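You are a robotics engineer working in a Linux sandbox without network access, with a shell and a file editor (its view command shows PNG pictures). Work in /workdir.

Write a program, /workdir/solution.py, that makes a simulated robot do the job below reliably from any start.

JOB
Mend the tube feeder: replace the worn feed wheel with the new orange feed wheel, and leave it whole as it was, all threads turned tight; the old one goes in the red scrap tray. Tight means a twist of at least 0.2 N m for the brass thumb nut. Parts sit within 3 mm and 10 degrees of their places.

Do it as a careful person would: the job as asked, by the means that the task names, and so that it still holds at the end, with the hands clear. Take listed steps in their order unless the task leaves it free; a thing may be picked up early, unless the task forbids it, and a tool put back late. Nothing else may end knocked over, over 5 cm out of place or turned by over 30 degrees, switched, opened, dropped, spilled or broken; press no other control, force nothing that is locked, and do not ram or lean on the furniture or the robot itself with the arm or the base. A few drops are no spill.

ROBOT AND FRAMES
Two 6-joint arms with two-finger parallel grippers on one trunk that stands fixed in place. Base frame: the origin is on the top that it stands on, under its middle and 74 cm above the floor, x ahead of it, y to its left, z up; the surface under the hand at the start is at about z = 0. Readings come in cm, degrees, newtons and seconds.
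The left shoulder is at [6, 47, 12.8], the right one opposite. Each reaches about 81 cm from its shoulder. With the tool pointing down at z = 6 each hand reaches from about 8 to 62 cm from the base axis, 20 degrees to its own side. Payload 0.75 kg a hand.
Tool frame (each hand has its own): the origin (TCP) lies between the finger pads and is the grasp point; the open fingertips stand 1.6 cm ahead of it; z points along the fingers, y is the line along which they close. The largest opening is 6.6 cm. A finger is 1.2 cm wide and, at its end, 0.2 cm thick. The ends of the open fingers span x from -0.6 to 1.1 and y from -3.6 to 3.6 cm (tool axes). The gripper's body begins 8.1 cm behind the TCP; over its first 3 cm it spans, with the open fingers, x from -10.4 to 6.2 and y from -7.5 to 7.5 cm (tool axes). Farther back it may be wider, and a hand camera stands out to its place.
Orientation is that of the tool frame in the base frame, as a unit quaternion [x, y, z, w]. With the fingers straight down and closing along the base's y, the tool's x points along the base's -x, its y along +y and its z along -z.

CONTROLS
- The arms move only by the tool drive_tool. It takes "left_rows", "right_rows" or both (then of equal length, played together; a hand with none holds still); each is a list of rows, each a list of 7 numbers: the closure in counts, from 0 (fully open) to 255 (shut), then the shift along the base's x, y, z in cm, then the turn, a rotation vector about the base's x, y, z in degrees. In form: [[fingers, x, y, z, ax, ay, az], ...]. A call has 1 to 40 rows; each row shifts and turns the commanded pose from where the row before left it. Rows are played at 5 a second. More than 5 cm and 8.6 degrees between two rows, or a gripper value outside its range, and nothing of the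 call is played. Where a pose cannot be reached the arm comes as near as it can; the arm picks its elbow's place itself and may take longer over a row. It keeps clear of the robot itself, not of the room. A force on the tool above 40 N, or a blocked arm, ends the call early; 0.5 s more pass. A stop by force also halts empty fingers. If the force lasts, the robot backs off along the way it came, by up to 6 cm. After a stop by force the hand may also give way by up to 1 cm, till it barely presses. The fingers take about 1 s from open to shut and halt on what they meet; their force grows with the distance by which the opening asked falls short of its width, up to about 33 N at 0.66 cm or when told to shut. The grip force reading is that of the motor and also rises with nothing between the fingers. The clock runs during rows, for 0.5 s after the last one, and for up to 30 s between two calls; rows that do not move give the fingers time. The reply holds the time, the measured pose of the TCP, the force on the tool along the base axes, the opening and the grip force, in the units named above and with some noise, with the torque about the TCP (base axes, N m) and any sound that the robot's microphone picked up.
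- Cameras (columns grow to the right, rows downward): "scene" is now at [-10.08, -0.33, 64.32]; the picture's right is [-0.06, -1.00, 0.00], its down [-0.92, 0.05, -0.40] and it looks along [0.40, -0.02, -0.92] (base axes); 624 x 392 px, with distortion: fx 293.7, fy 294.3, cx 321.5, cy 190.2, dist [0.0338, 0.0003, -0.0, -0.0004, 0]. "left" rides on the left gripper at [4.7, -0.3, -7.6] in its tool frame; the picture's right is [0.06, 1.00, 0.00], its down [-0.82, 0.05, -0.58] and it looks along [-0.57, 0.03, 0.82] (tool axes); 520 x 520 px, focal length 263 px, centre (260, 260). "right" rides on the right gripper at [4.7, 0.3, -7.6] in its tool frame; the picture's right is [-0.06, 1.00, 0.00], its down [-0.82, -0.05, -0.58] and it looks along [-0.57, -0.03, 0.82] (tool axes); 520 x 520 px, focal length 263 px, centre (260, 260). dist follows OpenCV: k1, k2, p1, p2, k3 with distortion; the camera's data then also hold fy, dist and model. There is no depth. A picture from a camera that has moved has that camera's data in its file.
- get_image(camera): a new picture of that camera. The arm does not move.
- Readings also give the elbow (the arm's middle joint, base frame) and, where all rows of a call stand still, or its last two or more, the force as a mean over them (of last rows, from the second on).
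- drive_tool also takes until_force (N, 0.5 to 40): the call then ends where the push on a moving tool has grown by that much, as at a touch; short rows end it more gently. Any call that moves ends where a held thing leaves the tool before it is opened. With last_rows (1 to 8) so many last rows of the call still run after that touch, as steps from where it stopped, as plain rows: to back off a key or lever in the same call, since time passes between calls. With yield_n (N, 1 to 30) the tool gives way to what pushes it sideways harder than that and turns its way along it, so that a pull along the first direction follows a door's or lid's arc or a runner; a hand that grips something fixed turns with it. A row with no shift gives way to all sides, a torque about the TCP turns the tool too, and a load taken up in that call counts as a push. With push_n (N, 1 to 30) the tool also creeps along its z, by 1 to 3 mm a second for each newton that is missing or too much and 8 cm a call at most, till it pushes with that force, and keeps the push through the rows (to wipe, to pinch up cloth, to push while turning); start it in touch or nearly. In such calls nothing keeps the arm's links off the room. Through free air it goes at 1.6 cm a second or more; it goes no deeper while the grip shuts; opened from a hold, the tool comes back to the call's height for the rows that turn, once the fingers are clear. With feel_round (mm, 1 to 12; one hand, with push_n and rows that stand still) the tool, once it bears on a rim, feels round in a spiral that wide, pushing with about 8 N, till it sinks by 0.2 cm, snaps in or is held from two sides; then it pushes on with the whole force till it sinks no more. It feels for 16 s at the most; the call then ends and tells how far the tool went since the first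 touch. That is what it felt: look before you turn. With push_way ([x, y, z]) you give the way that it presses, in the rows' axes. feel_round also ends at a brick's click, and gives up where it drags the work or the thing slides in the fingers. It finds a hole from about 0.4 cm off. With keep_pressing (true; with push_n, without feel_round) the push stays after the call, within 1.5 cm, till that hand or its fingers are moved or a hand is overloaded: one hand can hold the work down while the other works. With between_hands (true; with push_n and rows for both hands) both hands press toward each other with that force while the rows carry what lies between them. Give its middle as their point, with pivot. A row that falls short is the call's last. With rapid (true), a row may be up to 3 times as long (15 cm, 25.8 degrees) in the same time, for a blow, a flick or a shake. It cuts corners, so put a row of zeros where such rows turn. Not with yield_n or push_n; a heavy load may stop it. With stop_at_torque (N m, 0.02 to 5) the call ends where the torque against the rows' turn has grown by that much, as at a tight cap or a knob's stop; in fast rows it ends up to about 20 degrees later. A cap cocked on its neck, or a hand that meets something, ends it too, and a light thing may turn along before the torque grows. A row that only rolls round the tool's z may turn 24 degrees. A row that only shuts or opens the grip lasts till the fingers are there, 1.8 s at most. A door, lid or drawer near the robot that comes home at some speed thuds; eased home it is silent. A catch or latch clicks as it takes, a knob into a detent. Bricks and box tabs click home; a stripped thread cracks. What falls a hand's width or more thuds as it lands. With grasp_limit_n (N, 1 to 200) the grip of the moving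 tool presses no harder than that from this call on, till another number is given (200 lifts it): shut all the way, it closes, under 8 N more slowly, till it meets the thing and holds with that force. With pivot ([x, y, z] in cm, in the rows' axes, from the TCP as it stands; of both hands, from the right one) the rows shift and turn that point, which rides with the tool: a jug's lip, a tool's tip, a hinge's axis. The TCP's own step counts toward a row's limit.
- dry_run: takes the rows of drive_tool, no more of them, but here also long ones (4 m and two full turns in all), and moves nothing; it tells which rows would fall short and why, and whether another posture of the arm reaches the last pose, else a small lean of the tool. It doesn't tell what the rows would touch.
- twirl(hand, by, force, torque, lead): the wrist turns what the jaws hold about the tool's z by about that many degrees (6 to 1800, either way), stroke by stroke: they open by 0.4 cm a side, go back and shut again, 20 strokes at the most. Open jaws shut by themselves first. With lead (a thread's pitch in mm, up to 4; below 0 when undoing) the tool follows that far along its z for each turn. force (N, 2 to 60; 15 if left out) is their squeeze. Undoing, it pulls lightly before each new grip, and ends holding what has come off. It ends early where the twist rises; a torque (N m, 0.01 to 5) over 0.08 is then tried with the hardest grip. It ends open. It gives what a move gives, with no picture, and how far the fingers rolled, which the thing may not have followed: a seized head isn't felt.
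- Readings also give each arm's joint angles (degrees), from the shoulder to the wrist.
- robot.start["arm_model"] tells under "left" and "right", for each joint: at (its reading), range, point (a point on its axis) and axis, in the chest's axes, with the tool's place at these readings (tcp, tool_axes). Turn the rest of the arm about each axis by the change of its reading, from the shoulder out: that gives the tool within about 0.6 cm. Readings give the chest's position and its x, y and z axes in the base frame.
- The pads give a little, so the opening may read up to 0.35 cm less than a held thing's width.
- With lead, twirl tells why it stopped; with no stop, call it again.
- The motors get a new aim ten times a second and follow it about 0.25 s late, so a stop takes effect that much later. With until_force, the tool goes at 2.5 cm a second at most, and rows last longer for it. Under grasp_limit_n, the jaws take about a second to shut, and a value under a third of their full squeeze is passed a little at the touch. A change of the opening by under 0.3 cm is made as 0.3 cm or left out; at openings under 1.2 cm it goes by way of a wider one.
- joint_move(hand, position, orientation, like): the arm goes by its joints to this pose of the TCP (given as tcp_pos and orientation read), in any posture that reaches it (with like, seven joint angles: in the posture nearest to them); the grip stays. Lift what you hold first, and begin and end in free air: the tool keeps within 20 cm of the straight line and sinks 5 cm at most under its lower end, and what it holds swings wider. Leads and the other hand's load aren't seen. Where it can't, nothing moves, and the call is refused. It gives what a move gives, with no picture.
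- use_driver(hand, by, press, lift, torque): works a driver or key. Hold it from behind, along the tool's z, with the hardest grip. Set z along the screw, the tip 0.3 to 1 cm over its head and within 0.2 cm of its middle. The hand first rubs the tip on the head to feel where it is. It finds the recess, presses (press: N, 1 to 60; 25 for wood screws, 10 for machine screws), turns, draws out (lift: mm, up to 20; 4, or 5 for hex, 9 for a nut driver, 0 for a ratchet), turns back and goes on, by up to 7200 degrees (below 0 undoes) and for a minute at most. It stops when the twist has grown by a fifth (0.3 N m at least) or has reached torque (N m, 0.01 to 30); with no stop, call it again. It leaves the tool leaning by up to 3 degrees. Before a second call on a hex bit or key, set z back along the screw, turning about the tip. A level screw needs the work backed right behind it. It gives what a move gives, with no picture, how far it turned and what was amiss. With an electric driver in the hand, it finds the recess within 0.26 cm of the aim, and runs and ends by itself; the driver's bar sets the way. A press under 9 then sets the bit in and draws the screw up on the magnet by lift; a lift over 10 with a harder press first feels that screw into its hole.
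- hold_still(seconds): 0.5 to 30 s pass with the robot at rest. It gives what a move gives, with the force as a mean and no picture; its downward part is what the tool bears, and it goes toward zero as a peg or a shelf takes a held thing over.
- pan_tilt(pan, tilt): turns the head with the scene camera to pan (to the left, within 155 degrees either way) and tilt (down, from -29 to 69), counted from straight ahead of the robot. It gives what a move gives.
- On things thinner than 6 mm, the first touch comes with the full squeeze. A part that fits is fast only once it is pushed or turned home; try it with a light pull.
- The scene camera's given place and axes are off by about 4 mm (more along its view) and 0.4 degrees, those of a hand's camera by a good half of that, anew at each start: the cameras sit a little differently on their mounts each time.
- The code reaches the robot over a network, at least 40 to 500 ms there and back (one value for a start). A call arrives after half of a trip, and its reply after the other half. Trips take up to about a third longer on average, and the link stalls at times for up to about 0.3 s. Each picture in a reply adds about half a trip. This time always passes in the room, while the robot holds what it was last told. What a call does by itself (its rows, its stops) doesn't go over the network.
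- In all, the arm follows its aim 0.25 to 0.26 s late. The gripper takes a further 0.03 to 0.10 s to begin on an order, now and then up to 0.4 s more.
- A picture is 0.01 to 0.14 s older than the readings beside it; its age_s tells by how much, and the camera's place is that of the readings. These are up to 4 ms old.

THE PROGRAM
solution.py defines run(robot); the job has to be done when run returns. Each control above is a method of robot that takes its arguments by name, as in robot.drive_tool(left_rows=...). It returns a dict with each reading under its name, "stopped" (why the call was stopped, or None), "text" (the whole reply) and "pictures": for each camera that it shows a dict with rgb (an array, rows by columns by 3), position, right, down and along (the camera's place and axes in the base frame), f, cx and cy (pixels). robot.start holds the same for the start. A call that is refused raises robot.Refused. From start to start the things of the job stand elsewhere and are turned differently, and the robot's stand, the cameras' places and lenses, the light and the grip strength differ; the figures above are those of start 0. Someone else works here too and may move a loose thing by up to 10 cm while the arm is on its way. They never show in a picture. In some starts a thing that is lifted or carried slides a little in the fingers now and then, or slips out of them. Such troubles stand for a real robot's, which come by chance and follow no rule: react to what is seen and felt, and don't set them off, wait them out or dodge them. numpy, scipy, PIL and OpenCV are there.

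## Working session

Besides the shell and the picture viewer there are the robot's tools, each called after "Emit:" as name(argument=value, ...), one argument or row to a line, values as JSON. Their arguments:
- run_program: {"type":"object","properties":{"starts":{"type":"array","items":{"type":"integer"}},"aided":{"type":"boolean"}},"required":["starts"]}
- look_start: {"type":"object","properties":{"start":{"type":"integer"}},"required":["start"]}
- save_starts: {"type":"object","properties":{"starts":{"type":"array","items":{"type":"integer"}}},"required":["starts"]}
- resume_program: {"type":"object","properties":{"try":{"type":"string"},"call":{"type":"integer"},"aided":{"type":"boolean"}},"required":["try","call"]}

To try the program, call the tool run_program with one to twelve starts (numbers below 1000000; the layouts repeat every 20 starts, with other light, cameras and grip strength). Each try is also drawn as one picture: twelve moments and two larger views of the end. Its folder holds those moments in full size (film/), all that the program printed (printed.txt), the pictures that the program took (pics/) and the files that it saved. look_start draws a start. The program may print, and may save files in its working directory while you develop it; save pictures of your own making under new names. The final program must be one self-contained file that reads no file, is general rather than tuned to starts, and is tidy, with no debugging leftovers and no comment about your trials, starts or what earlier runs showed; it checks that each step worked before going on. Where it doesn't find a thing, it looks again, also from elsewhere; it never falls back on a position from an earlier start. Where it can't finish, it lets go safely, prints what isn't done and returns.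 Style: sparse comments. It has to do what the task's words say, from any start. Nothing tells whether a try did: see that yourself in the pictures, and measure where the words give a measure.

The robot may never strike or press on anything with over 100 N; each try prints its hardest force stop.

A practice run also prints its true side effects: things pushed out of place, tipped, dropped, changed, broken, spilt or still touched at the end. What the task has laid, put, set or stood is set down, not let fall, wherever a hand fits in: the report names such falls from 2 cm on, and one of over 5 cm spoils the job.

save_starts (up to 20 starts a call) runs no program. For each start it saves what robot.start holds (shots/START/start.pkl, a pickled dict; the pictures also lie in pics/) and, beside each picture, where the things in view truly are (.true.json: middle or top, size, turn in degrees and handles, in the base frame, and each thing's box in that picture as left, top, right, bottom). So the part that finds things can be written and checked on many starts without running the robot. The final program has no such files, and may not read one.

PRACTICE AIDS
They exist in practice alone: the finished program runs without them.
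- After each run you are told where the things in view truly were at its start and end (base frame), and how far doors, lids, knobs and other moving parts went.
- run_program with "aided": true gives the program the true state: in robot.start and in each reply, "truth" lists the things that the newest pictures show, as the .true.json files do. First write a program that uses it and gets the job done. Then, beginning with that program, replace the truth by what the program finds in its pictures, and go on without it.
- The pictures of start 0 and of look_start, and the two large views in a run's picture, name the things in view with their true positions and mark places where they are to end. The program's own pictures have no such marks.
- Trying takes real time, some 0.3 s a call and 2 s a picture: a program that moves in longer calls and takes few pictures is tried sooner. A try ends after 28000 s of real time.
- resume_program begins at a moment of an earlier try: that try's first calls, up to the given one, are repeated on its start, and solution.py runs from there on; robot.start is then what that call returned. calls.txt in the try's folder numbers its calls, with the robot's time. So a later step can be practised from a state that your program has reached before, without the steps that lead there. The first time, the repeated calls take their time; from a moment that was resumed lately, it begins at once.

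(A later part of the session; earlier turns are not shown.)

```bash
cd /workdir && wc -l src/*.py && cat src/60_bench.py
```

```text
  294 src/10_vision.py
  244 src/20_models.py
  148 src/25_find.py
   37 src/30_kin.py
  246 src/40_arm.py
   96 src/50_room.py
  206 src/60_bench.py
  234 src/65_plan.py
  388 src/70_job.py
   13 src/90_run.py
 1906 total


# ---------------------------------------------------------------- what is where

def entry(part):
    """How far over its home the part meets its pin."""
    return part.shape.pin + part.shape.half[2] - part.home[2]


class Bench:
    """Keeps the places of the feeder, its parts and the things round it."""

    def __init__(self, robot):
        self.robot = robot
        self.arms = [Arm(robot, side) for side in ("left", "right")]
        self.feeder = self.good = self.leaflet = self.view = None
        self.head = pose()
        self.tray = Part("scrap tray", TRAY, where="unseen")
        self.parts, self.bad_spots = [], []

    def home(self, part):
        return self.feeder @ pose(part.home)

    def lying(self, *without):
        return [p for p in self.parts + [self.tray] if p not in without and p.where not in ("hand", "lost") and p.place is not None]

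    def fixtures(self):
        blocks = robot_blocks(self.arms) + feeder_blocks(self.feeder, self.good)
        return blocks + ([] if self.leaflet is None else [Block(self.leaflet @ pose(9.5 * X), (9.7, 22), 0, 26.7, 0.506)])

    def blocks(self, *without):
        return self.fixtures() + [block for part in self.lying(*without) for block in part.blocks()]

    def hulls(self, *without, floor=0.0):
        """All that stands higher than a floor, as it would hide things there."""
        parts = [part for part in self.lying(*without) if part.where != "unseen"]
        hulls = [block.hull for block in self.fixtures() + (self.tray.blocks() if self.tray in parts else [])]
        hulls += [part.hull for part in parts if part is not self.tray]
        return [np.maximum(hull, (-np.inf, -np.inf, floor)) for hull in hulls if hull[:, 2].max() > floor + 0.1]

    def feeder_model(self, eye):
        return feeder_edges(eye, self.good, [p for p in self.parts if p.where in ("feeder", "pin")])

    def scene(self):
        pic = Picture(self.robot.get_image(camera="scene")["pictures"]["scene"])
        return View(pic, pic.given @ self.head)

    def find_feeder(self):
        view = self.scene()
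        starts = [spun(level(T, 0), flip) for T in view.scan(FEEDER, grid((5, 45), (-25, 25), 0.7)) for flip in (0, 180)]
        fits = [view.fit(lambda eye: feeder_edges(eye, good, whole_feeder(good)), T, (1.5, 1.5, 0.6, 0.5, 0.5, 5), MIDDLE)
                for T in starts for good in (-SHAFT, SHAFT)]
        if not fits or best_of(fits).share < 0.6:
            return False
        seen = best_of(fits).pose
        self.feeder = level(seen, 0)
        view.cam = self.feeder @ inv(seen) @ view.cam
        self.head = inv(view.pic.given) @ view.cam
        near = np.sign(apply(inv(self.feeder), view.cam[:3, 3])[0])
        rim = np.array([(near * 2.2 * np.cos(a), 2.2 * np.sin(a), z) for a in np.linspace(-0.6, 0.6, 5) for z in (6.2, 6.7, 7.2)])
        orange = [view.sample(view.tones[0] + view.tones[2], apply(self.feeder, rim + y * Y))[0].mean() for y in (-SHAFT, SHAFT)]
        self.good = (-SHAFT, SHAFT)[int(np.argmax(orange))]
        say("feeder", round(best_of(fits).share, 2), self.feeder[:3, 3], round(yaw_of(self.feeder), 1), np.array(orange), self.good)
        self.parts = whole_feeder(self.good)
        for part in self.parts:
            part.place = self.home(part)
        self.parts.append(Part("new wheel", WHEEL, self.parts[-1].home, "unseen"))
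        return True

    def take_stock(self):
        """Find the leaflet and the things that stand on the table in a scene picture."""
        view = self.view = self.scene()
        view.hide(block.hull for block in robot_blocks(self.arms) + feeder_blocks(self.feeder, self.good))
        fit = None if self.leaflet is None else view.fit(leaflet_edges, self.leaflet, (0.5, 0.5, 0.2, 0.5, 0.5, 1))
        if fit is None or fit.share < 0.5:
            found = view.leaflet()
            self.leaflet = self.leaflet if found is None else found
            say("leaflet", fit and round(fit.share, 2), found is not None and (found[:3, 3], round(yaw_of(found))))
        things = [part for part in [self.tray] + self.parts if part.where in ("table", "unseen")]
        for part in things:
            part.where = "unseen"
        for radius in (1.5, 12, 100):
            for part in things:
                if part.where == "unseen" and radius >= part.shape.radii[0]:
                    view.hide(self.hulls())
                    fit = view.find(part.shape, around(places_for(part.shape), part.place, radius), part.place)
                    if fit:
                        say("stock", part.name, radius, fit.pose[:3, 3], round(yaw_of(fit.pose)))
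                        part.place, part.where = part.shape.stood(fit.pose, 0), "table"
        say("stock unseen", [p.name for p in things if p.where == "unseen"])
        view.hide(self.hulls())

    def look(self, arm, wide=False):
        """A picture from the hand: finds the held part in the fingers, and the hand's own pose from the feeder."""
        pic = arm.picture()
        if arm.part:
            self.find_held(arm, pic)
            mask_out(pic, inv(arm.mount) @ arm.part.held, arm.part.shape.hull, 3)
        guess = inv(arm.tool @ arm.mount) @ self.feeder
        starts = [guess] + (search_edges(pic, guess, self.feeder_model) if wide else [])
        fit = best_of(fit_edges(pic, T, self.feeder_model, centre=MIDDLE) for T in starts)
        seen = self.feeder @ inv(arm.mount @ fit.pose)
        gap = gap_between(arm.tool, seen)
        sure = fit.count > 40 and fit.share > (0.6 if fit.count < 120 else 0.5) and (wide or norm(gap[:3]) < 1 and norm(gap[3:]) < 3)
        say("look", arm.side, sure, round(fit.share, 2), int(fit.count), gap, "at", seen[:3, 3] - self.feeder[:3, 3], round(arm.yaw), TRUTH())
        if sure:
            R = self.feeder[:3, :3]
            lever = np.cross(R.T, seen[:3, 3] - (self.feeder @ MIDDLE)[:3, 3]).T
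            G = np.block([[R, np.radians(lever)], [0 * R, R]])
            arm.learn(seen, 2 * G @ fit.doubt @ G.T + np.diag(np.square([0.035, 0.035, 0.035, 0.18, 0.18, 0.13])))
        return View(pic, arm.tool @ arm.mount), sure

    def track(self, arm):
        for wide in (False, True):
            view, sure = self.look(arm, wide)
            if sure:
                return view
        raise Trouble(f"the {arm.side} camera doesn't show the feeder clearly")

    def find_held(self, arm, pic):
        part = arm.part
        if not arm.grips(part.span):
            raise Slipped(f"the {part.name} isn't between the fingers")

        def fit_from(held):
            return part.shape.fit(pic, inv(arm.mount) @ held, (6, 4, 2.5, 1.5, 1, 0.7), (0.4, 0.4, 0.4, 4, 4, 8))

        fit = fit_from(part.held)
        if fit.share < (0.7 if part.shape is BRIDGE else 0.5):
            slides = [pose((x, 0, z)) @ pose(part.held[:3, 3], turn(tip * Y) @ part.held[:3, :3])
                      for x, z, tip in ((0.6, 0, 0), (-0.6, 0, 0), (0, 0.6, 0), (0, -0.6, 0), (0, 0, 12), (0, 0, -12))]
            slides += [part.held @ pose(y * Y) for y in np.arange(-part.shape.half[1], part.shape.half[1], 0.5)]
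            fit = best_of([fit] + [fit_from(held) for held in slides])
        held = arm.mount @ fit.pose
        say("held", part.name, round(fit.share, 2), int(fit.count), held[:3, 3], "change", gap_between(part.held, held), arm.width)
        if fit.share > 0.3:
            part.held = held

    def note(self, part, T, floor):
        """Take down where a loose part was seen."""
        part.place, part.floor = part.shape.plain(T, T if part.place is None else part.place), floor
        upright_on_table = floor == 0 and tilt_of(part.place) < 1
        part.where = "tray" if part.shape is WORN and floor == TRAY_FLOOR else "table" if upright_on_table else "astray"
        say("note", part.name, part.where, floor, part.place[:3, 3], round(yaw_of(part.place)), round(tilt_of(part.place)))

    def spot(self, arm, part):
        """Find a part, or the tray, with the hand's camera."""
        if part.where in ("feeder", "pin"):
            fit = self.track(arm).locate(part.shape, part.place, (0.2, 0.2, 0.3, 1, 1, 3), 0.2)
            say("spot", part.name, round(fit.share, 2), int(fit.count), gap_between(self.home(part), fit.pose))
            if part.where == "pin" and fit.share > 0.35:
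                part.place = level(fit.pose)
            return
        view = self.look(arm)[0]
        eye = view.cam[:3, 3]
        for radius in part.shape.radii:
            depth = norm(part.place[:3, 3] - eye) + part.shape.half[1] + part.shape.radius + radius
            view.hide(hull for hull in self.hulls(part, floor=part.floor) if norm(hull - eye, axis=1).min() < depth)
            places = around(self.floors(part.shape)[part.floor], part.place, radius)
            fit = view.find(part.shape, places, part.place) if part.where == "table" else None
            if part is not self.tray and (fit is None or fit.share < 0.65):
                fit = view.find_fallen(part.shape, places, part.floor, part.place) or fit
            if fit:
                return self.note(part, fit.pose, part.floor)
        part.where = "unseen" if part.where == "table" else "lost"
        raise Trouble(f"the {part.name} isn't where it was seen")

    def floors(self, shape):
        """For each level on which a thing may have come to rest, the places on it."""
        tops = [] if shape is TRAY else [(self.feeder, 4.2, 9.7, DECK)]
        if tops and self.tray.place is not None:
            tops.append((level(self.tray.place, 0), 4.6, 5.6, TRAY_FLOOR))
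        if shape is NUT:
            tops.append((self.feeder, 4.5, 11.8, PLATE))
            tops += [(self.feeder, 1.4, 9.5, 10.3) for part in self.parts if part.shape is BRIDGE and part.where == "feeder"]
        floors = {z: apply(T, places_for(shape, z, ((-x, x), (-y, y)))) for T, x, y, z in tops}
        return {0.0: places_for(shape, area=WHOLE_BENCH), **floors}

    def sightings(self, view, part, middle=None):
        """Where a picture may show a lost part, as (merit, pose, floor), the best first; on its pin it has no floor."""
        shape, found = part.shape, []
        for floor, places in self.floors(shape).items():
            view.hide(self.hulls(part, floor=floor))
            places = around(places, middle, 16)
            fit = view.find(shape, places) if part is self.tray else view.find_fallen(shape, places, floor)
            if fit:
                found.append((view.merit(shape, fit) * ramp(view.shown(shape, fit), 0.1, 0.6), fit.pose, floor))
        view.hide([])
        for height in np.linspace(0, entry(part), 5) if part.handled else ():
            fit = view.locate(shape, raised(self.home(part), height), (0.15, 0.15, 0.4, 2, 2, 3), 0.3)
            say("  on pin", round(height, 1), round(view.merit(shape, fit), 2), int(fit.count), gap_between(self.home(part), fit.pose))
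            if view.merit(shape, fit) > 0.42 and apart(fit.pose, self.home(part)) < 0.35:
                found.append((view.merit(shape, fit) + 0.1, fit.pose, None))
        found = [(merit - 0.08 * sum(apart(T, other) < 2 for other in part.doubts), T, floor) for merit, T, floor in found]
        say("sightings", [(round(m, 2), floor) for m, T, floor in found])
        return sorted((sighting for sighting in found if sighting[0] > 0.42), key=lambda sighting: -sighting[0])

    def sight(self, view, part, point):
        """Look for a lost part in a picture that the hand took of a point."""
        for _, T, floor in self.sightings(view, part, pose(point)):
            if floor is None:
                part.place, part.where = level(T), "pin"
            else:
                self.note(part, T, floor)
            return True
        return False
```

```bash
cd /workdir && cat src/70_job.py src/90_run.py
```

```text
# ---------------------------------------------------------------- the job

PITCH, STROKE, NUT_GAP = 0.125, 150, 4.0
NUDGES = [(0, 0), (0, 0), (0.15, 0), (-0.15, 0), (0, 0.15), (0, -0.15)]


def askew(part):
    """Whether the part sits too badly in the fingers to be fitted."""
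    if part.shape is NUT:
        return norm(part.held[:2, 3]) > 0.28 or lean_of(part.held) > 6
    return norm(part.held[:2, 3]) > 2 or lean_of(part.held) > 28


class Job(Planner):
    def get_ready(self):
        for arm in self.arms:
            arm.glide(raised(arm.rest, max(arm.tool[2, 3] - arm.rest[2, 3], 1)), arm.rest)
        for pan, tilt in ((0, 63), (0, 52), (25, 60), (-25, 60)):
            self.robot.pan_tilt(pan=pan, tilt=tilt)
            if self.find_feeder():
                break
        else:
            raise Trouble("the feeder isn't to be seen")
        self.take_stock()
        for arm in self.arms:
            self.gauge(arm)
            self.park(arm)

    def gauge(self, arm):
        """Learn from the feeder how the arm's readings are off."""
        sure = 0
        for y, z, yaw in ((5, 19, 0), (4, 17, -50), (7, 21, 20), (2, 18, -90), (5, 23, 0)):
            try:
                if arm.mount is None:
                    arm.picture()
                self.travel(arm, arm.within(upright(self.feeder[:3, 3] + (0, y * arm.sign, z), yaw * arm.sign)))
                sure += self.look(arm, wide=True)[1]
            except Trouble:
                say("gauge trouble")
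                arm.glide(pose(-3 * X) @ spun(arm.rest, yaw + 40))
            if sure == 2:
                return
        raise Trouble(f"the {arm.side} camera doesn't show the feeder clearly")

    def mend(self):
        self.get_ready()
        *upper, worn, new = self.parts
        for part in upper:
            self.bring(part, "table")
        self.bring(worn, "tray")
        for part in [new] + upper[::-1]:
            self.bring(part, "feeder")
        self.park(*self.arms)

    def bring(self, part, where):
        troubles, troubled = 0, False
        for _ in range(24):
            if part.where == where or troubles > 12:
                break
            say("==== bring", part.name, part.where, "->", where, CLOCK())
            try:
                if troubled:
                    self.back_off()
                self.next_move(part, where)
                troubled = False
            except Hopeless:
                raise
            except Trouble as trouble:
                print(f"Trying the {part.name} again: {trouble}")
                say("TROUBLE", trouble, TRUTH())
                troubles, troubled = troubles + 1, True
                if part.where == "astray":
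                    part.where = "lost"
                    part.doubts.append(part.place)
        if part.where != where:
            raise Hopeless(f"the {part.name} didn't get to its place")

    def next_move(self, part, where):
        self.park(*self.arms)
        self.take_stock()
        for arm in self.arms:
            if arm.part:
                return self.lay(arm, part, where)
        for thing in [self.tray] * (where == "tray") + [part]:
            if thing.where in ("unseen", "lost"):
                self.search(thing)
        if part.where != where:
            self.put(self.fetch(part, where), part, where)

    def back_off(self):
        """Get the hands clear after a step that failed."""
        for arm in self.arms:
            part = arm.part
            if part and not arm.grips(part.span):
                part.place, part.where, arm.part = level(arm.tool @ part.held), "lost", None
            elif part:
                over = gap_between(self.home(part), arm.tool @ part.held)
                if norm(over[:2]) < 1.5 and over[2] < entry(part) and lean_of(part.held) < 25:
                    if arm.comes_up():
                        arm.glide(arm.within(raised(arm.tool, entry(part) - over[2] + 0.5)), step=0.5, free=False)
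                    else:
                        self.let_go(arm, "pin")
            if not arm.part and arm.grip > 250:
                arm.jaws(min(arm.width + 1.5, 6.6))
            if arm.touches():
                arm.glide(arm.within(raised(arm.tool, 2)), step=0.8, free=False)

    # ------------------------------------------------------------ searching

    def glimpses(self, part):
        """Places where the head sees something of the part's colour."""
        view = self.scene()
        found = [T for _, T, _ in self.sightings(view, part)]
        view.hide(self.hulls(part))
        return [T[:3, 3] for T in found + view.scan(part.shape, self.floors(part.shape)[0])[:1]]

    def leads(self, part):
        yield from self.glimpses(part)
        if part.place is not None:
            yield level(part.place, DECK if clearance(part.place[None, :3, 3] * (1, 1, 0), feeder_blocks(self.feeder, self.good)) < 0 else 1)[:3, 3]
        yield from apply(self.feeder, [(3, 6, 6), (3, -6, 6), (-3, 6, 6), (-3, -6, 6), (9, 6, 1), (9, -11, 1), (0, 16, 1), (0, -16, 1)])
        self.park(*self.arms)
        for pan, tilt in ((0, 63), (55, 55), (-55, 55)):
            self.robot.pan_tilt(pan=pan, tilt=tilt)
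            points = self.glimpses(part)
            self.robot.pan_tilt(pan=0, tilt=63)
            yield from points
            self.park(*self.arms)
        yield from np.array([(x, y, 1.0) for y in (12, 32, 55, -12, -32, -55) for x in (2, 22, 42)])

    def search(self, part):
        """Go with a hand's camera to wherever the thing may be."""
        visited = []
        for point in self.leads(part):
            if all(norm(point - other) > 2.5 for other in visited):
                visited.append(point)
                say("search", part.name, point, TRUTH())
                try:
                    arm, tool = self.choose_view(point)
                    self.park(*(other for other in self.arms if other is not arm))
                    arm.jaws(6.6)
                    self.travel(arm, tool)
                except Trouble as trouble:
                    say("no view", trouble)
                    continue
                if self.sight(self.look(arm)[0], part, point):
                    return
        raise Hopeless(f"the {part.name} is nowhere to be seen")

    # ------------------------------------------------------------ taking

    def fetch(self, part, where):
        for _ in range(4):
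            arm, held = self.choose_grasp(part, where)
            self.park(*(other for other in self.arms if other is not arm))
            arm.jaws(opening(part.shape, held))
            height, before = headroom(part, part.where), part.place
            self.travel(arm, raised(part.place, height) @ inv(held))
            self.spot(arm, part)
            if alike(before, part.place):
                break
        else:
            raise Trouble(f"the {part.name} doesn't stay put")
        before = part.place
        part.missed.append(before @ inv(held))
        for over in (height - 1 if height > 3 else height, 0.5):
            arm.settle(raised(part.place, over) @ inv(held), 0.15, 0.2)
            self.spot(arm, part)
            if not alike(before, part.place, 20):
                raise Trouble(f"the {part.name} isn't as it was seen")
        if part.shape is NUT and part.where in ("feeder", "pin"):
            self.unscrew(arm, part)
        else:
            arm.settle(part.place @ inv(held), 0.08)
            held = inv(arm.tool) @ part.place
            held[1, 3] = 0
            arm.jaws(0)
            if not arm.grips(part.shape.span(held)):
                raise Trouble(f"the fingers missed the {part.name}")
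        part.held, part.where, part.handled, arm.part = held, "hand", True, part
        part.missed, part.doubts = [], []
        arm.glide(raised(part.place, max(height - part.place[2, 3] + before[2, 3], 1.5)) @ inv(held) if part.shape is not NUT
                  else arm.within(raised(arm.tool, height - 0.7)), step=0.6, free=False)
        self.look(arm)
        return arm

    def unscrew(self, arm, part):
        middle, part.where = arm.bearing(part.place[:3, 3]), "pin"
        for _ in range(16):
            arm.send(arm.jaw_rows(NUT_GAP) + arm.roll_rows(NUT_GAP, middle - STROKE - arm.yaw))
            arm.settle(upright(part.place[:3, 3] + NUT.hold * Z, arm.yaw), 0.15, 0.2)
            by = middle + STROKE - arm.yaw
            stopped = arm.send(arm.jaw_rows(0) + arm.roll_rows(0, by, PITCH * by / 360))
            say("undo", arm.tool[:3, 3] - self.home(part)[:3, 3], arm.width, arm.twist)
            if stopped or not arm.grips(NUT.width):
                raise Trouble(f"the {part.name} doesn't turn")
            if arm.comes_up():
                return
            part.place = raised(part.place, PITCH * by / 360)
        raise Trouble(f"the {part.name} doesn't come off")

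    # ------------------------------------------------------------ putting

    def put(self, arm, part, where):
        place = None if where == "table" or askew(part) else self.choose_placing(arm, part, where)
        if place is None:
            self.lay(arm, part, where)
        elif where == "tray":
            self.scrap(arm, part, place)
        elif part.shape is NUT:
            self.screw_on(arm, part)
        else:
            self.seat(arm, part, place)

    def let_go(self, arm, where):
        part = arm.part
        arm.relax()
        T = arm.tool @ part.held
        part.place, part.where, arm.part = part.shape.plain(T, T) if where == "astray" else level(T), where, None
        part.floor = TRAY_FLOOR if where == "tray" else 0.0
        arm.jaws(opening(part.shape, part.held))
        arm.glide(arm.within(raised(arm.tool, 3)), step=0.8)

    def set_down(self, arm, part, place, where):
        arm.glide(raised(place, 1.2) @ inv(part.held), step=1.0)
        self.look(arm)
        left = arm.lower(place @ inv(part.held), beyond=1.2, step=0.3, force=5)
        if left > 0.8:
            self.bad_spots.append(Block(place, part.shape.half, 0.5, 1))
            arm.glide(raised(arm.tool, 2.5), step=0.8)
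            raise Trouble(f"something is under the {part.name}")
        self.let_go(arm, where)

    def lay(self, arm, part, then):
        place = self.choose_spot(arm, part, then)
        self.travel(arm, raised(place, headroom(part, "table")) @ inv(part.held))
        ground = apply(level(place, 0), np.vstack([outline(part.shape.half, part.shape.radius + r, 0, 0.7) for r in (0, 1, 2)]))
        bare = self.look(arm)[0].mean("table", ground, 1.0, 0.15)
        say("bare", bare)
        if bare < 0.8:
            self.bad_spots.append(Block(place, part.shape.half, 0.5, 1))
            raise Trouble("the spot on the table is no longer free")
        self.set_down(arm, part, place, "table" if tilt_of(part.shape.plain(place, place)) < 15 else "astray")
        self.spot(arm, part)

    def scrap(self, arm, part, place):
        for _ in range(3):
            self.travel(arm, raised(place, headroom(part, "tray")) @ inv(part.held))
            before = self.tray.place
            self.spot(arm, self.tray)
            place = self.choose_placing(arm, part, "tray")
            if place is None:
                break
            if apart(before, self.tray.place) < 1:
                self.set_down(arm, part, place, "tray")
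                brown = self.spot(arm, self.tray).mean("brown", apply(part.place, part.shape.face))
                say("in tray", brown, apart(part.place, self.tray.place))
                if brown < 0.3 or apart(part.place, self.tray.place) > 3.5:
                    part.where = "lost"
                    raise Trouble(f"the {part.name} isn't in the tray")
                return
        raise Trouble("the tray has moved")

    def hover(self, arm, part, goal):
        """Bring the held part just over its pin; goal gives the tool's pose for a height over its home."""
        arm.settle(goal(entry(part) + 0.8), 0.15, 0.25)
        for _ in range(3):
            self.track(arm)
            if norm(gap_between(arm.tool, goal(entry(part) + 0.3))[:3] * (1, 1, 0.35)) < 0.08:
                return
            arm.settle(goal(entry(part) + 0.3), 0.05, 0.12)

    def seat(self, arm, part, place):
        self.travel(arm, raised(place, headroom(part, "feeder")) @ inv(part.held))
        self.track(arm)
        for nudge in NUDGES:
            def goal(height=0.0, yaw=0.0):
                return pose((*nudge, height)) @ spun(place, yaw) @ inv(part.held)

            self.hover(arm, part, goal)
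            left = arm.lower(goal())
            say("seat", part.name, nudge, round(left, 2))
            if part.shape is WHEEL and 0.8 < left < entry(part) - 1:
                for yaw in (8, -8, 16, -16, 24, -24, 32, -32):
                    arm.glide(goal(left - 0.3, yaw), step=0.3, free=False)
                    left = arm.lower(goal(0, yaw))
                    say("wiggle", yaw, round(left, 2))
                    if left < 0.8:
                        break
            self.track(arm)
            off = gap_between(self.home(part), arm.tool @ part.held)
            say("seated?", off)
            if off[2] < (0.9 if part.shape is WHEEL else 0.35) and norm(off[:2]) < 0.4:
                self.let_go(arm, "pin")
                return self.check_seat(arm, part)
            arm.glide(goal(entry(part) + 0.8), step=0.5, free=False)
        raise Trouble(f"the {part.name} doesn't go onto its pin")

    def check_seat(self, arm, part):
        home = spun(self.home(part), yaw_of(part.place) - yaw_of(self.feeder))
        fit = self.track(arm).locate(part.shape, home, (0.2, 0.2, 0.4, 1, 1, 3), 0.2)
        off = gap_between(home, fit.pose)
        say("check", part.name, round(fit.share, 2), int(fit.count), off)
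        if fit.share < 0.25 or norm(off[:2]) > 0.35 or not -0.5 < off[2] < 0.25:
            raise Trouble(f"the {part.name} doesn't sit right")
        part.place, part.where = home, "feeder"

    def screw_on(self, arm, part):
        home = self.home(part)
        middle = arm.bearing(home[:3, 3])
        for k, nudge in enumerate(NUDGES):
            def goal(height):
                T = upright(home[:3, 3] + (*nudge, height - NUT.half[2]), middle + (90, 140)[k % 2])
                return T @ pose(-apply(part.held, -NUT.half))

            if k == 0:
                self.travel(arm, goal(headroom(part, "feeder")))
                self.track(arm)
            self.hover(arm, part, goal)
            if askew(part):
                raise Trouble(f"the {part.name} has slid in the fingers")
            left = arm.lower(goal(0.7), beyond=0.9, step=0.2, force=8)
            say("on stud", nudge, round(left, 2), arm.push)
            arm.send(arm.roll_rows(0, middle - STROKE - arm.yaw, -0.1))
            say("turned", arm.tool[:3, 3] - home[:3, 3], arm.push, arm.twist)
            if not arm.comes_up():
                break
            arm.glide(arm.within(raised(arm.tool, 1)), step=0.5)
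        else:
            raise Trouble(f"the {part.name} doesn't catch its thread")
        part.place, part.where, arm.part = raised(home, 0.65), "pin", None
        for _ in range(16):
            arm.send(arm.jaw_rows(NUT_GAP) + arm.roll_rows(NUT_GAP, middle + STROKE - arm.yaw))
            arm.settle(upright(part.place[:3, 3] + NUT.hold * Z, arm.yaw), 0.15, 0.2)
            yaw = arm.yaw
            stopped = arm.send(arm.jaw_rows(0) + arm.roll_rows(0, middle - STROKE - yaw, -0.1), stop_at_torque=0.1)
            say("do up", arm.tool[:3, 3] - home[:3, 3], round(yaw - arm.yaw), arm.width, arm.twist)
            if not arm.grips(NUT.width):
                raise Trouble(f"the fingers missed the {part.name}")
            part.place = raised(part.place, max(PITCH * (arm.yaw - yaw) / 360, home[2, 3] - part.place[2, 3]))
            if stopped and self.tighten(arm, part, middle):
                arm.glide(arm.within(raised(arm.tool, 2.5)), step=0.8)
                return self.check_seat(arm, part)
        raise Trouble(f"the {part.name} doesn't get tight")

    def tighten(self, arm, part, middle):
        """Short hard strokes, till the nut stands a twist well over 0.2 N m beyond the wrist's own friction."""
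        twists = []
        for stroke in range(12):
            arm.send(arm.jaw_rows(NUT_GAP) + arm.roll_rows(NUT_GAP, middle + 48 - arm.yaw))
            if stroke % 4 == 0:
                self.track(arm)
            arm.settle(upright(self.home(part)[:3, 3] + 1.05 * Z, arm.yaw), 0.1)
            arm.send(arm.roll_rows(NUT_GAP, -8))
            friction = np.clip(arm.twist, 0.03, 0.12)
            try:
                arm.send(arm.jaw_rows(0) * 2 + arm.roll_rows(0, -8) * 5)
            except Slipped:
                continue
            twists.append(arm.twist - friction)
            if len(twists) == 2 and max(twists) < 0.13 or len(twists) >= 6 and np.mean(twists[-5:]) > 0.25:
                break
        say("tighten", friction, np.array(twists))
        arm.jaws(NUT_GAP)
        return len(twists) >= 6 and np.mean(twists[-5:]) > 0.22

    def give_up(self):
        """Set down what a hand still holds, and get the hands clear."""
        for attempt in range(4):
            try:
                self.back_off()
                for arm in self.arms:
                    if arm.part and attempt < 2:
                        self.lay(arm, arm.part, "table")
                    elif arm.part:
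                        arm.lower(raised(arm.tool, -arm.part.shape.foot(arm.tool @ arm.part.held)), force=5)
                        self.let_go(arm, "astray")
                return self.park(*self.arms)
            except (Trouble, self.robot.Refused):
                continue

    def report(self):
        for part in self.parts:
            wanted = "tray" if part.shape is WORN else "feeder"
            if part.where != wanted or not part.handled:
                print(f"Not done: the {part.name} is not {'in the tray' if wanted == 'tray' else 'refitted'}.")


def run(robot):
    robot = REC(robot)
    job = Job(robot)
    try:
        job.mend()
        print("The feeder is mended.")
    except (Trouble, robot.Refused) as trouble:
        print(f"Stopped: {trouble}.")
        if job.parts:
            job.give_up()
        job.report()
```

```bash
cd /workdir && cat src/65_plan.py; cat build.sh; cat dev/rec.py; cat dev/t_drop.py
```

```text
# ---------------------------------------------------------------- choosing grasps, spots and ways

def headroom(part, where):
    return entry(part) + 1.0 if where in ("feeder", "pin") else 4.5


def opening(shape, held):
    return round(shape.span(held) + 1.5, 1)


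@lru_cache
def grasps(shape):
    """Ways to hold a part, as its pose in the tool's axes; those under one key come to the same thing.

    The neat ones serve at the feeder, the others only to right a part or get it out of a corner.
    """
    def held(p, yaw, lean):
        return pose(p, (turn(yaw * Z) @ turn(lean) @ DOWN).T)

    ahead, leans = (0, (0,)) if shape is NUT else (0.25, (0, -10, 10, 20))
    yaws, ways = (90, 270) if shape is BRIDGE else range(0, 360, 10), {}
    for lean in leans:
        for yaw in yaws:
            key = "neat", lean, yaw % {WHEEL: 60, BRIDGE: 360}.get(shape, 1)
            ways.setdefault(key, []).append(held((ahead, 0, shape.hold + 0.01 * abs(lean)), yaw, -lean * Y))
    if shape is BRIDGE:
        for lean in range(-40, 41, 20):
            for along in (-5.5, -3, 0, 3, 5.5):
                ways["odd", lean, along] = [held((0.4, 0, 1.5), yaw, lean * Y) @ pose(along * Y) for yaw in yaws]
    else:
        for lean in [a * Y for a in range(-180, 180, 10)] + [90 * X, -90 * X]:
            ways["odd", *lean] = [held((0.4, 0, 1.0), yaw, lean) for yaw in yaws]
    return ways


def resting(shape, held):
    """The best posture in which a held part can be set on the table, as (new grips till it is upright, pose)."""
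    R = DOWN @ held[:3, :3]
    axis = np.cross(Z, R[:, 2]) + 1e-6 * Y
    for short in (0, 10):
        for tilt, grips in shape.rests.items():
            by = tilt - tilt_of(R)
            T = pose(R=turn((by - np.clip(by, -short, short)) * axis / norm(axis)) @ R)
            T = shape.stood(pose(R=turn(-yaw_of(T) * Z)) @ T, 0)
            if abs(by) < 65 and clears(T @ inv(held), opening(shape, held), 0, -0.5):
                return grips, T
    return np.inf, None


def low_ways(arm, start, goal):
    """Ways for a load: they stay at the lower end's height till close by the higher end."""
    low, high = sorted((start, goal), key=lambda T: T[2, 3])
    span = (low - high)[:3, 3]
    for out in np.arange(2, apart(low, high) + 2, 2.0) if span[2] < -3 else ():
        for more, lift in product((0, 1, 2, 3), (0, 1.5)):
            top, foot = arm.within(raised(high, more)), raised(low, lift)
            x, y = high[:2, 3] + span[:2] * min(out / apart(low, high), 1)
            way = [top, *(pose((x, y, T[2, 3]), high[:3, :3]) for T in (top, foot)), foot]
            yield way if high is start else way[::-1]


def high_ways(arm, start, goal):
    """Ways up, across and down, the lowest first; then sloping ones, and those that turn the hand in the open."""
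    low, high = sorted((start[2, 3], goal[2, 3]))
    heights = [high + more for more in (0, 1, 2, 3, 5, 7, 9, 11, 14, 18) if high + more < 31 or not more]
    for hub in (None, (20, 22 * arm.sign), (14, 16 * arm.sign), (26, 32 * arm.sign)):
        for z in [*heights, *np.arange(high - 3, low, -3)]:
            up, over = (arm.aloft(T, max(z, T[2, 3])) for T in (start, goal))
            yield [up, *(pose((*hub, up[2, 3]), T[:3, :3]) for T in (up, over) if hub), over]


class Planner(Bench):
    RELAY = 25

    def effort(self, arm, part, place, held, where, blocks):
        """How awkward it is to hold the part so in that place; infinite where it can't be done."""
        tool = place @ inv(held)
        stretch = arm.stretch(raised(tool, headroom(part, where)))
        twist = abs(arm.heading(tool) - arm.bearing(tool[:3, 3]))
        if stretch > arm.REACH or twist > 150:
            return np.inf
        points = apply(tool, hand_points(opening(part.shape, held)))
        room = clearance(points, [block for block in blocks if block.top > points[:, 2].min() - 0.15])
        if room < 0.3:
            return np.inf
        if part.shape is NUT and where in ("feeder", "pin"):
            twist += 2 * abs(wrap(yaw_of(tool) - yaw_of(self.feeder), 180))
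        return 3 * max(2 - room, 0) ** 2 + (max(stretch - 52, 0) / 4) ** 2 + (twist / 100) ** 2 + lean_of(tool) / 8

    def placings(self, arm, part, held, place, where, blocks):
        """The turns in which the part may be put in that place, as (effort, its pose), the best first."""
        step = part.shape.period if where == "feeder" or part.shape is BRIDGE else 0
        options = []
        for yaw in range(0, 360, step or 15):
            T = moved(place, np.r_[0, 0, 0, yaw * Z])
            end_for_end = 4 if part.shape is BRIDGE and where == "feeder" and yaw else 0
            options.append((self.effort(arm, part, T, held, where, blocks) + end_for_end, T))
        return sorted((option for option in options if option[0] < np.inf), key=lambda option: option[0])

    def destination(self, part, where):
        if where == "tray":
            return level(self.tray.place, TRAY_FLOOR + part.shape.half[2]), where, self.blocks(part, self.tray)
        return self.home(part), where, self.blocks(part)

    def onward(self, part, where):
        """For each arm and kind of grasp, the effort of getting the part where it belongs."""
        efforts, goal = {}, where != "table" and self.destination(part, where)
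        for key, (held, *_) in grasps(part.shape).items():
            grips, T = resting(part.shape, held)
            relay = self.RELAY * (grips + bool(goal))
            if key[0] == "odd" and T is not None:
                relay += 4 + lean_of(T @ inv(held)) / 8 + 2 * abs(held[0, 3] - 0.4)
            for arm in self.arms:
                placings = goal and key[0] == "neat" and self.placings(arm, part, held, *goal)
                efforts[arm, key] = min(placings[0][0], relay) if placings else relay
        return {way: effort for way, effort in efforts.items() if effort < np.inf}

    def picks(self, part, place, where, onward, blocks):
        """The ways to take the part from that place, as (effort, arm, held), the best first."""
        shape, foot, options = part.shape, part.shape.foot(place), []
        for (arm, key), more in onward.items():
            for held in grasps(shape)[key] if key[0] == "neat" or where not in ("feeder", "pin") else ():
                if place[2, :3] @ held[2, :3] < -0.55 and clears(place @ inv(held), opening(shape, held), foot, 0.1):
                    options.append((self.effort(arm, part, place, held, where, blocks) + more, arm, held))
        return sorted((option for option in options if option[0] < np.inf), key=lambda option: option[0])

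    def reaches(self, arm, tool):
        return arm.can(*(arm.aloft(T, max(T[2, 3], 17)) for T in (arm.tool, tool)), tool)

    def choose_grasp(self, part, where):
        options = self.picks(part, part.place, part.where, self.onward(part, where), self.blocks(part))
        options.sort(key=lambda option: option[0] + 5 * sum(alike(part.place @ inv(option[2]), T, 25) for T in part.missed))
        for effort, arm, held in options[:60]:
            if self.reaches(arm, part.place @ inv(held)):
                say("grasp", part.name, arm.side, round(effort, 1), "yaw", round(arm.heading(part.place @ inv(held))), "lean", round(lean_of(held)), "tool lean", round(lean_of(part.place @ inv(held))))
                return arm, held
        raise Trouble(f"no hand gets at the {part.name}")

    def choose_placing(self, arm, part, where):
        for _, T in self.placings(arm, part, part.held, *self.destination(part, where))[:6]:
            if self.reaches(arm, raised(T, headroom(part, where)) @ inv(part.held)):
                return T
        return None

    def bare_spots(self, part, blocks):
        """Poses on the open table, as (how cramped it is, pose)."""
        shape, spots = part.shape, []
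        places = grid((2, 46), (-40, 40.1), 2.0)
        for yaw in range(0, 180, 15) if shape is BRIDGE else (0,):
            rim, near, far = (places[:, None] + outline(shape.half, shape.radius + r, 0, 1.5) @ turn(yaw * Z).T
                              for r in (0, 1.5, 6))
            room = clearance(rim, blocks + self.bad_spots)
            bare = np.minimum(self.view.mean("table", rim, least=0.9), self.view.mean("table", near, least=0.6))
            cramped = 0.6 * np.maximum(5.5 - room, 0) + 0.3 * np.maximum(10 - clearance(rim, robot_blocks(self.arms)), 0)
            cramped += 100 * np.maximum(0.98 - bare, 0)
            good = (room > 2) & (bare > 0.85) & (self.view.mean("table", far, 1.0) > 0.75)
            spots += [(c, pose(p, turn(yaw * Z))) for c, p in zip(cramped[good], places[good])]
        return spots

    def choose_spot(self, arm, part, then):
        """Where to lay the held part, so that a hand can take it on to where it is wanted then."""
        blocks = self.blocks(part) + [Block(self.feeder, (1.4, 9.5), 0, 12.3)]
        grips, posture = resting(part.shape, part.held)
        if posture is None:
            raise Trouble(f"the {part.name} can't be set down as it is held")
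        onward = self.onward(part, "table" if grips else then)
        users = {arm, min(onward, key=onward.get)[0]} if then != "table" and not grips else {arm}
        limit = self.RELAY * grips or min(onward.values()) + 3
        onward = {way: effort for way, effort in onward.items() if effort < limit}
        spots = []
        for effort, T in self.bare_spots(part, blocks):
            spans = [norm(T[:2, 3] - user.chain.shoulder[:2]) for user in users]
            effort += apart(T, arm.tool) / 8 + sum((max(span - 50, 28 - span, 0) / 4) ** 2 for span in spans)
            spots.append((effort, T @ posture))
        options = []
        for effort, T in sorted(spots, key=lambda spot: spot[0])[:150]:
            for more, S in self.placings(arm, part, part.held, T, "table", blocks)[:6 if grips else 2]:
                picks = self.picks(part, part.shape.plain(S, S), "table", onward, blocks) if grips or then != "table" else [(0,)]
                if picks:
                    options.append((effort + more + picks[0][0], S))
            if sum(option[0] < self.RELAY * (1 + grips) for option in options) >= 24:
                break
        for effort, T in sorted(options, key=lambda option: option[0]):
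            if self.reaches(arm, T @ inv(part.held)):
                say("lay spot", part.name, round(effort, 1), T[:3, 3], "tilt", round(tilt_of(T)), "yaw", round(arm.heading(T @ inv(part.held))), "lean", round(lean_of(T @ inv(part.held))))
                return T
        raise Trouble(f"there is no room on the table for the {part.name}")

    def choose_view(self, point):
        """An arm and a pose from which its camera has a free sight of a point."""
        blocks, options = self.blocks(), []
        for arm in self.arms:
            for yaw in range(0, 360, 30):
                for height in (9, 13, 17):
                    tool = arm.within(upright(point + height * Z, yaw) @ pose(0.4 * height * X))
                    eye = (tool @ arm.mount)[:3, 3]
                    ray = apply(inv(tool @ arm.mount), point)
                    twist = abs(arm.heading(tool) - arm.bearing(tool[:3, 3]))
                    if twist < 150 and ray[2] > 0.85 * norm(ray) and clearance(apply(tool, hand_points(6.6)), blocks) > 2:
                        hidden_by = max(1 - clearance(np.linspace(point + 2 * Z, eye, 20), blocks), 0)
                        options.append((norm(ray) + 6 * hidden_by + (twist / 80) ** 2 + arm.stretch(tool) / 10, arm, tool))
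        for _, arm, tool in sorted(options, key=lambda option: option[0])[:12]:
            if self.reaches(arm, tool):
                return arm, tool
        raise Trouble("no hand gets there to look")

    def travel(self, arm, goal):
        """Go to goal along the first way that keeps clear of everything; out of a corner, first back the way it came."""
        points, blocks, start = hand_points(round(arm.width, 1)), self.blocks(), arm.tool
        if arm.part:
            points = np.vstack([points, apply(arm.part.held, arm.part.shape.hull)])

        def room(A, B):
            return clearance(np.vstack([apply(T, points) for T in [A] + arm.between(A, B, 1.5)]), blocks)

        least = [min(room(T, T), 1.5) - 0.15 for T in (start, goal)]
        for way in chain(low_ways(arm, start, goal) if arm.part else (), high_ways(arm, start, goal)):
            if (all(room(T, T) > 1.5 for T in way) and all(room(A, B) > 1.5 for A, B in zip(way, way[1:]))
                    and room(start, way[0]) > least[0] and room(way[-1], goal) > least[1] and arm.can(*way, goal)):
                say("travel", arm.side, goal[:3, 3], round(arm.heading(goal)), "via", *[T[:3, 3].round(1) for T in way])
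                arm.way_in = [start, *way]
                return arm.glide(*way, goal)
        if arm.way_in and not arm.part and apart(start, arm.way_in[-1]) < 8:
            way, arm.way_in = arm.way_in[::-1], None
            arm.glide(*way[:-1])
            return self.travel(arm, goal)
        raise Trouble(f"the {arm.side} arm finds no clear way")

    def park(self, *arms):
        for arm in arms:
            if norm(gap_between(arm.tool, arm.rest)[:3]) > 3:
                self.travel(arm, arm.rest)
#!/bin/bash
cd /workdir; cat src/[0-9]*.py "$@" > solution.py; python3 -m py_compile solution.py


import pickle, time, traceback
_R=[None]
class REC:
    def __init__(self, robot):
        self._r=robot; self.start=robot.start; self.Refused=robot.Refused; self.log=[]; self.f=open('log.txt','w'); self.truth=robot.start.get('truth'); _R[0]=self; self.t=0; self.t0=time.time(); self.pics=0
    def __getattr__(self,name):
        fn=getattr(self._r,name)
        def call(**k):
            o=fn(**k); self.log.append((name,k,{a:b for a,b in o.items() if a!='pictures'},{c:{a:b for a,b in p.items() if a!='rgb'} for c,p in o.get('pictures',{}).items()}))
            self.t=o.get('time_s',self.t)
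            if name=='get_image': self.truth=o.get('truth'); self.pics+=1
            if o.get('stopped'): say(name,'STOPPED',o['stopped'])
            if name=='drive_tool':
                x=' | '.join(l for l in o['text'].split('\n') if not l.startswith(('left_','right_','chest','head','time_s','truth'))).split('left joints allow')[0].split('right joints allow')[0]
                if any(w in x for w in ('sound','heard','thud','click','crack','short','reach','slid','slip')): say('TEXT',x[:400])
            return o
        return call
def say(*a):
    r=_R[0]
    with np.printoptions(precision=2,suppress=True,linewidth=250): print(f'[{len(r.log)} p{r.pics-1}]',*a,file=r.f,flush=True)
def TRUTH():
    return ' '.join('%s%s/%s/%s'%({'orange feed wheel':'O','worn feed wheel':'W','bearing bridge':'B','brass thumb nut':'N','black spacer':'S','red scrap tray':'T'}.get(t['name'],'X'),str(t['centre']).replace(' ',''),round(t['yaw']),t['tilt']) for t in _R[0].truth or [] if t['name'] not in ('leaflet','scrap'))
def CLOCK(): return f'robot {_R[0].t:.0f}s real {time.time()-_R[0].t0:.0f}s'
_run=run
_spot=Bench.look
def _look(self,arm,wide=False):
    out=_spot(self,arm,wide); _R[0].__dict__.setdefault('views',{})[_R[0].pics-1]=dict(side=arm.side,mount=arm.mount,tool=arm.tool,width=arm.width,feeder=self.feeder,leaflet=self.leaflet,head=self.head,held=arm.part and arm.part.name,parts=[(p.name,p.where,p.place,p.held) for p in self.parts+[self.tray]])
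    return out
Bench.look=_look
def run(robot):
    try: _run(robot)
    except Exception: say(traceback.format_exc()); print(traceback.format_exc())
    finally:
        say('END',CLOCK()); pickle.dump((_R[0].log,_R[0].__dict__.get('views')),open('log.pkl','wb'))


import random
RND = random.Random(); PLAN = dict(part=None, left=None); P_DROP = 0.55
_send = Arm.send
def send(self, rows, free=False, **k):
    part = self.part
    if part is None or part.where != "hand":
        if PLAN['part'] is not None and PLAN['arm'] is self: PLAN['part'] = None
        return _send(self, rows, free, **k)
    if PLAN['part'] is not part:
        n = part.__dict__.setdefault('drops', 0)
        PLAN.update(part=part, arm=self, left=RND.randrange(2, 40) if RND.random() < P_DROP and n < 2 else None)
    moving = any(abs(v) > 1e-6 for r in rows for v in r[1:4])
    if PLAN['left'] is None or not moving or any(r[0] < 250 for r in rows):
        return _send(self, rows, free, **k)
    if PLAN['left'] >= len(rows):
        PLAN['left'] -= len(rows)
        return _send(self, rows, free, **k)
    n = PLAN['left']; PLAN['left'] = None; part.drops += 1
    c = counts(part.span + 0.6)
    _send(self, rows[:n] + [[c, *r[1:]] for r in rows[n:n + 3]] + [[c, 0, 0, 0, 0, 0, 0]] * 2)
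    say("DROP", part.name, "at", (self.tool @ part.held)[:3, 3], "feeder", FEED[0].feeder[:2, 3])
    _send(self, self.jaw_rows(0) * 2)
    raise Slipped("test drop")
Arm.send = send
FEED = []
def mend(self):
    FEED.append(self)
    RND.seed(SEED + int(1000 * self.robot.start['left_tcp_pos'][0] + 100000 * self.robot.start['right_tcp_pos'][1]))
    self.get_ready()
    *upper, worn, new = self.parts
    gone = []
    for part, where in [(p, "table") for p in upper] + [(worn, "tray")] + [(p, "feeder") for p in [new] + upper[::-1]]:
        if part in gone or part.shape is NUT and where == "feeder" and upper[2] in gone:
            continue
        try:
            self.bring(part, where)
        except Hopeless as e:
            say("HOPELESS", e, TRUTH()); print("HOPELESS", e)
            gone.append(part); self.give_up()
            if part.where != "lost": return
    self.park(*self.arms)
Job.mend = mend
SEED = 2
```

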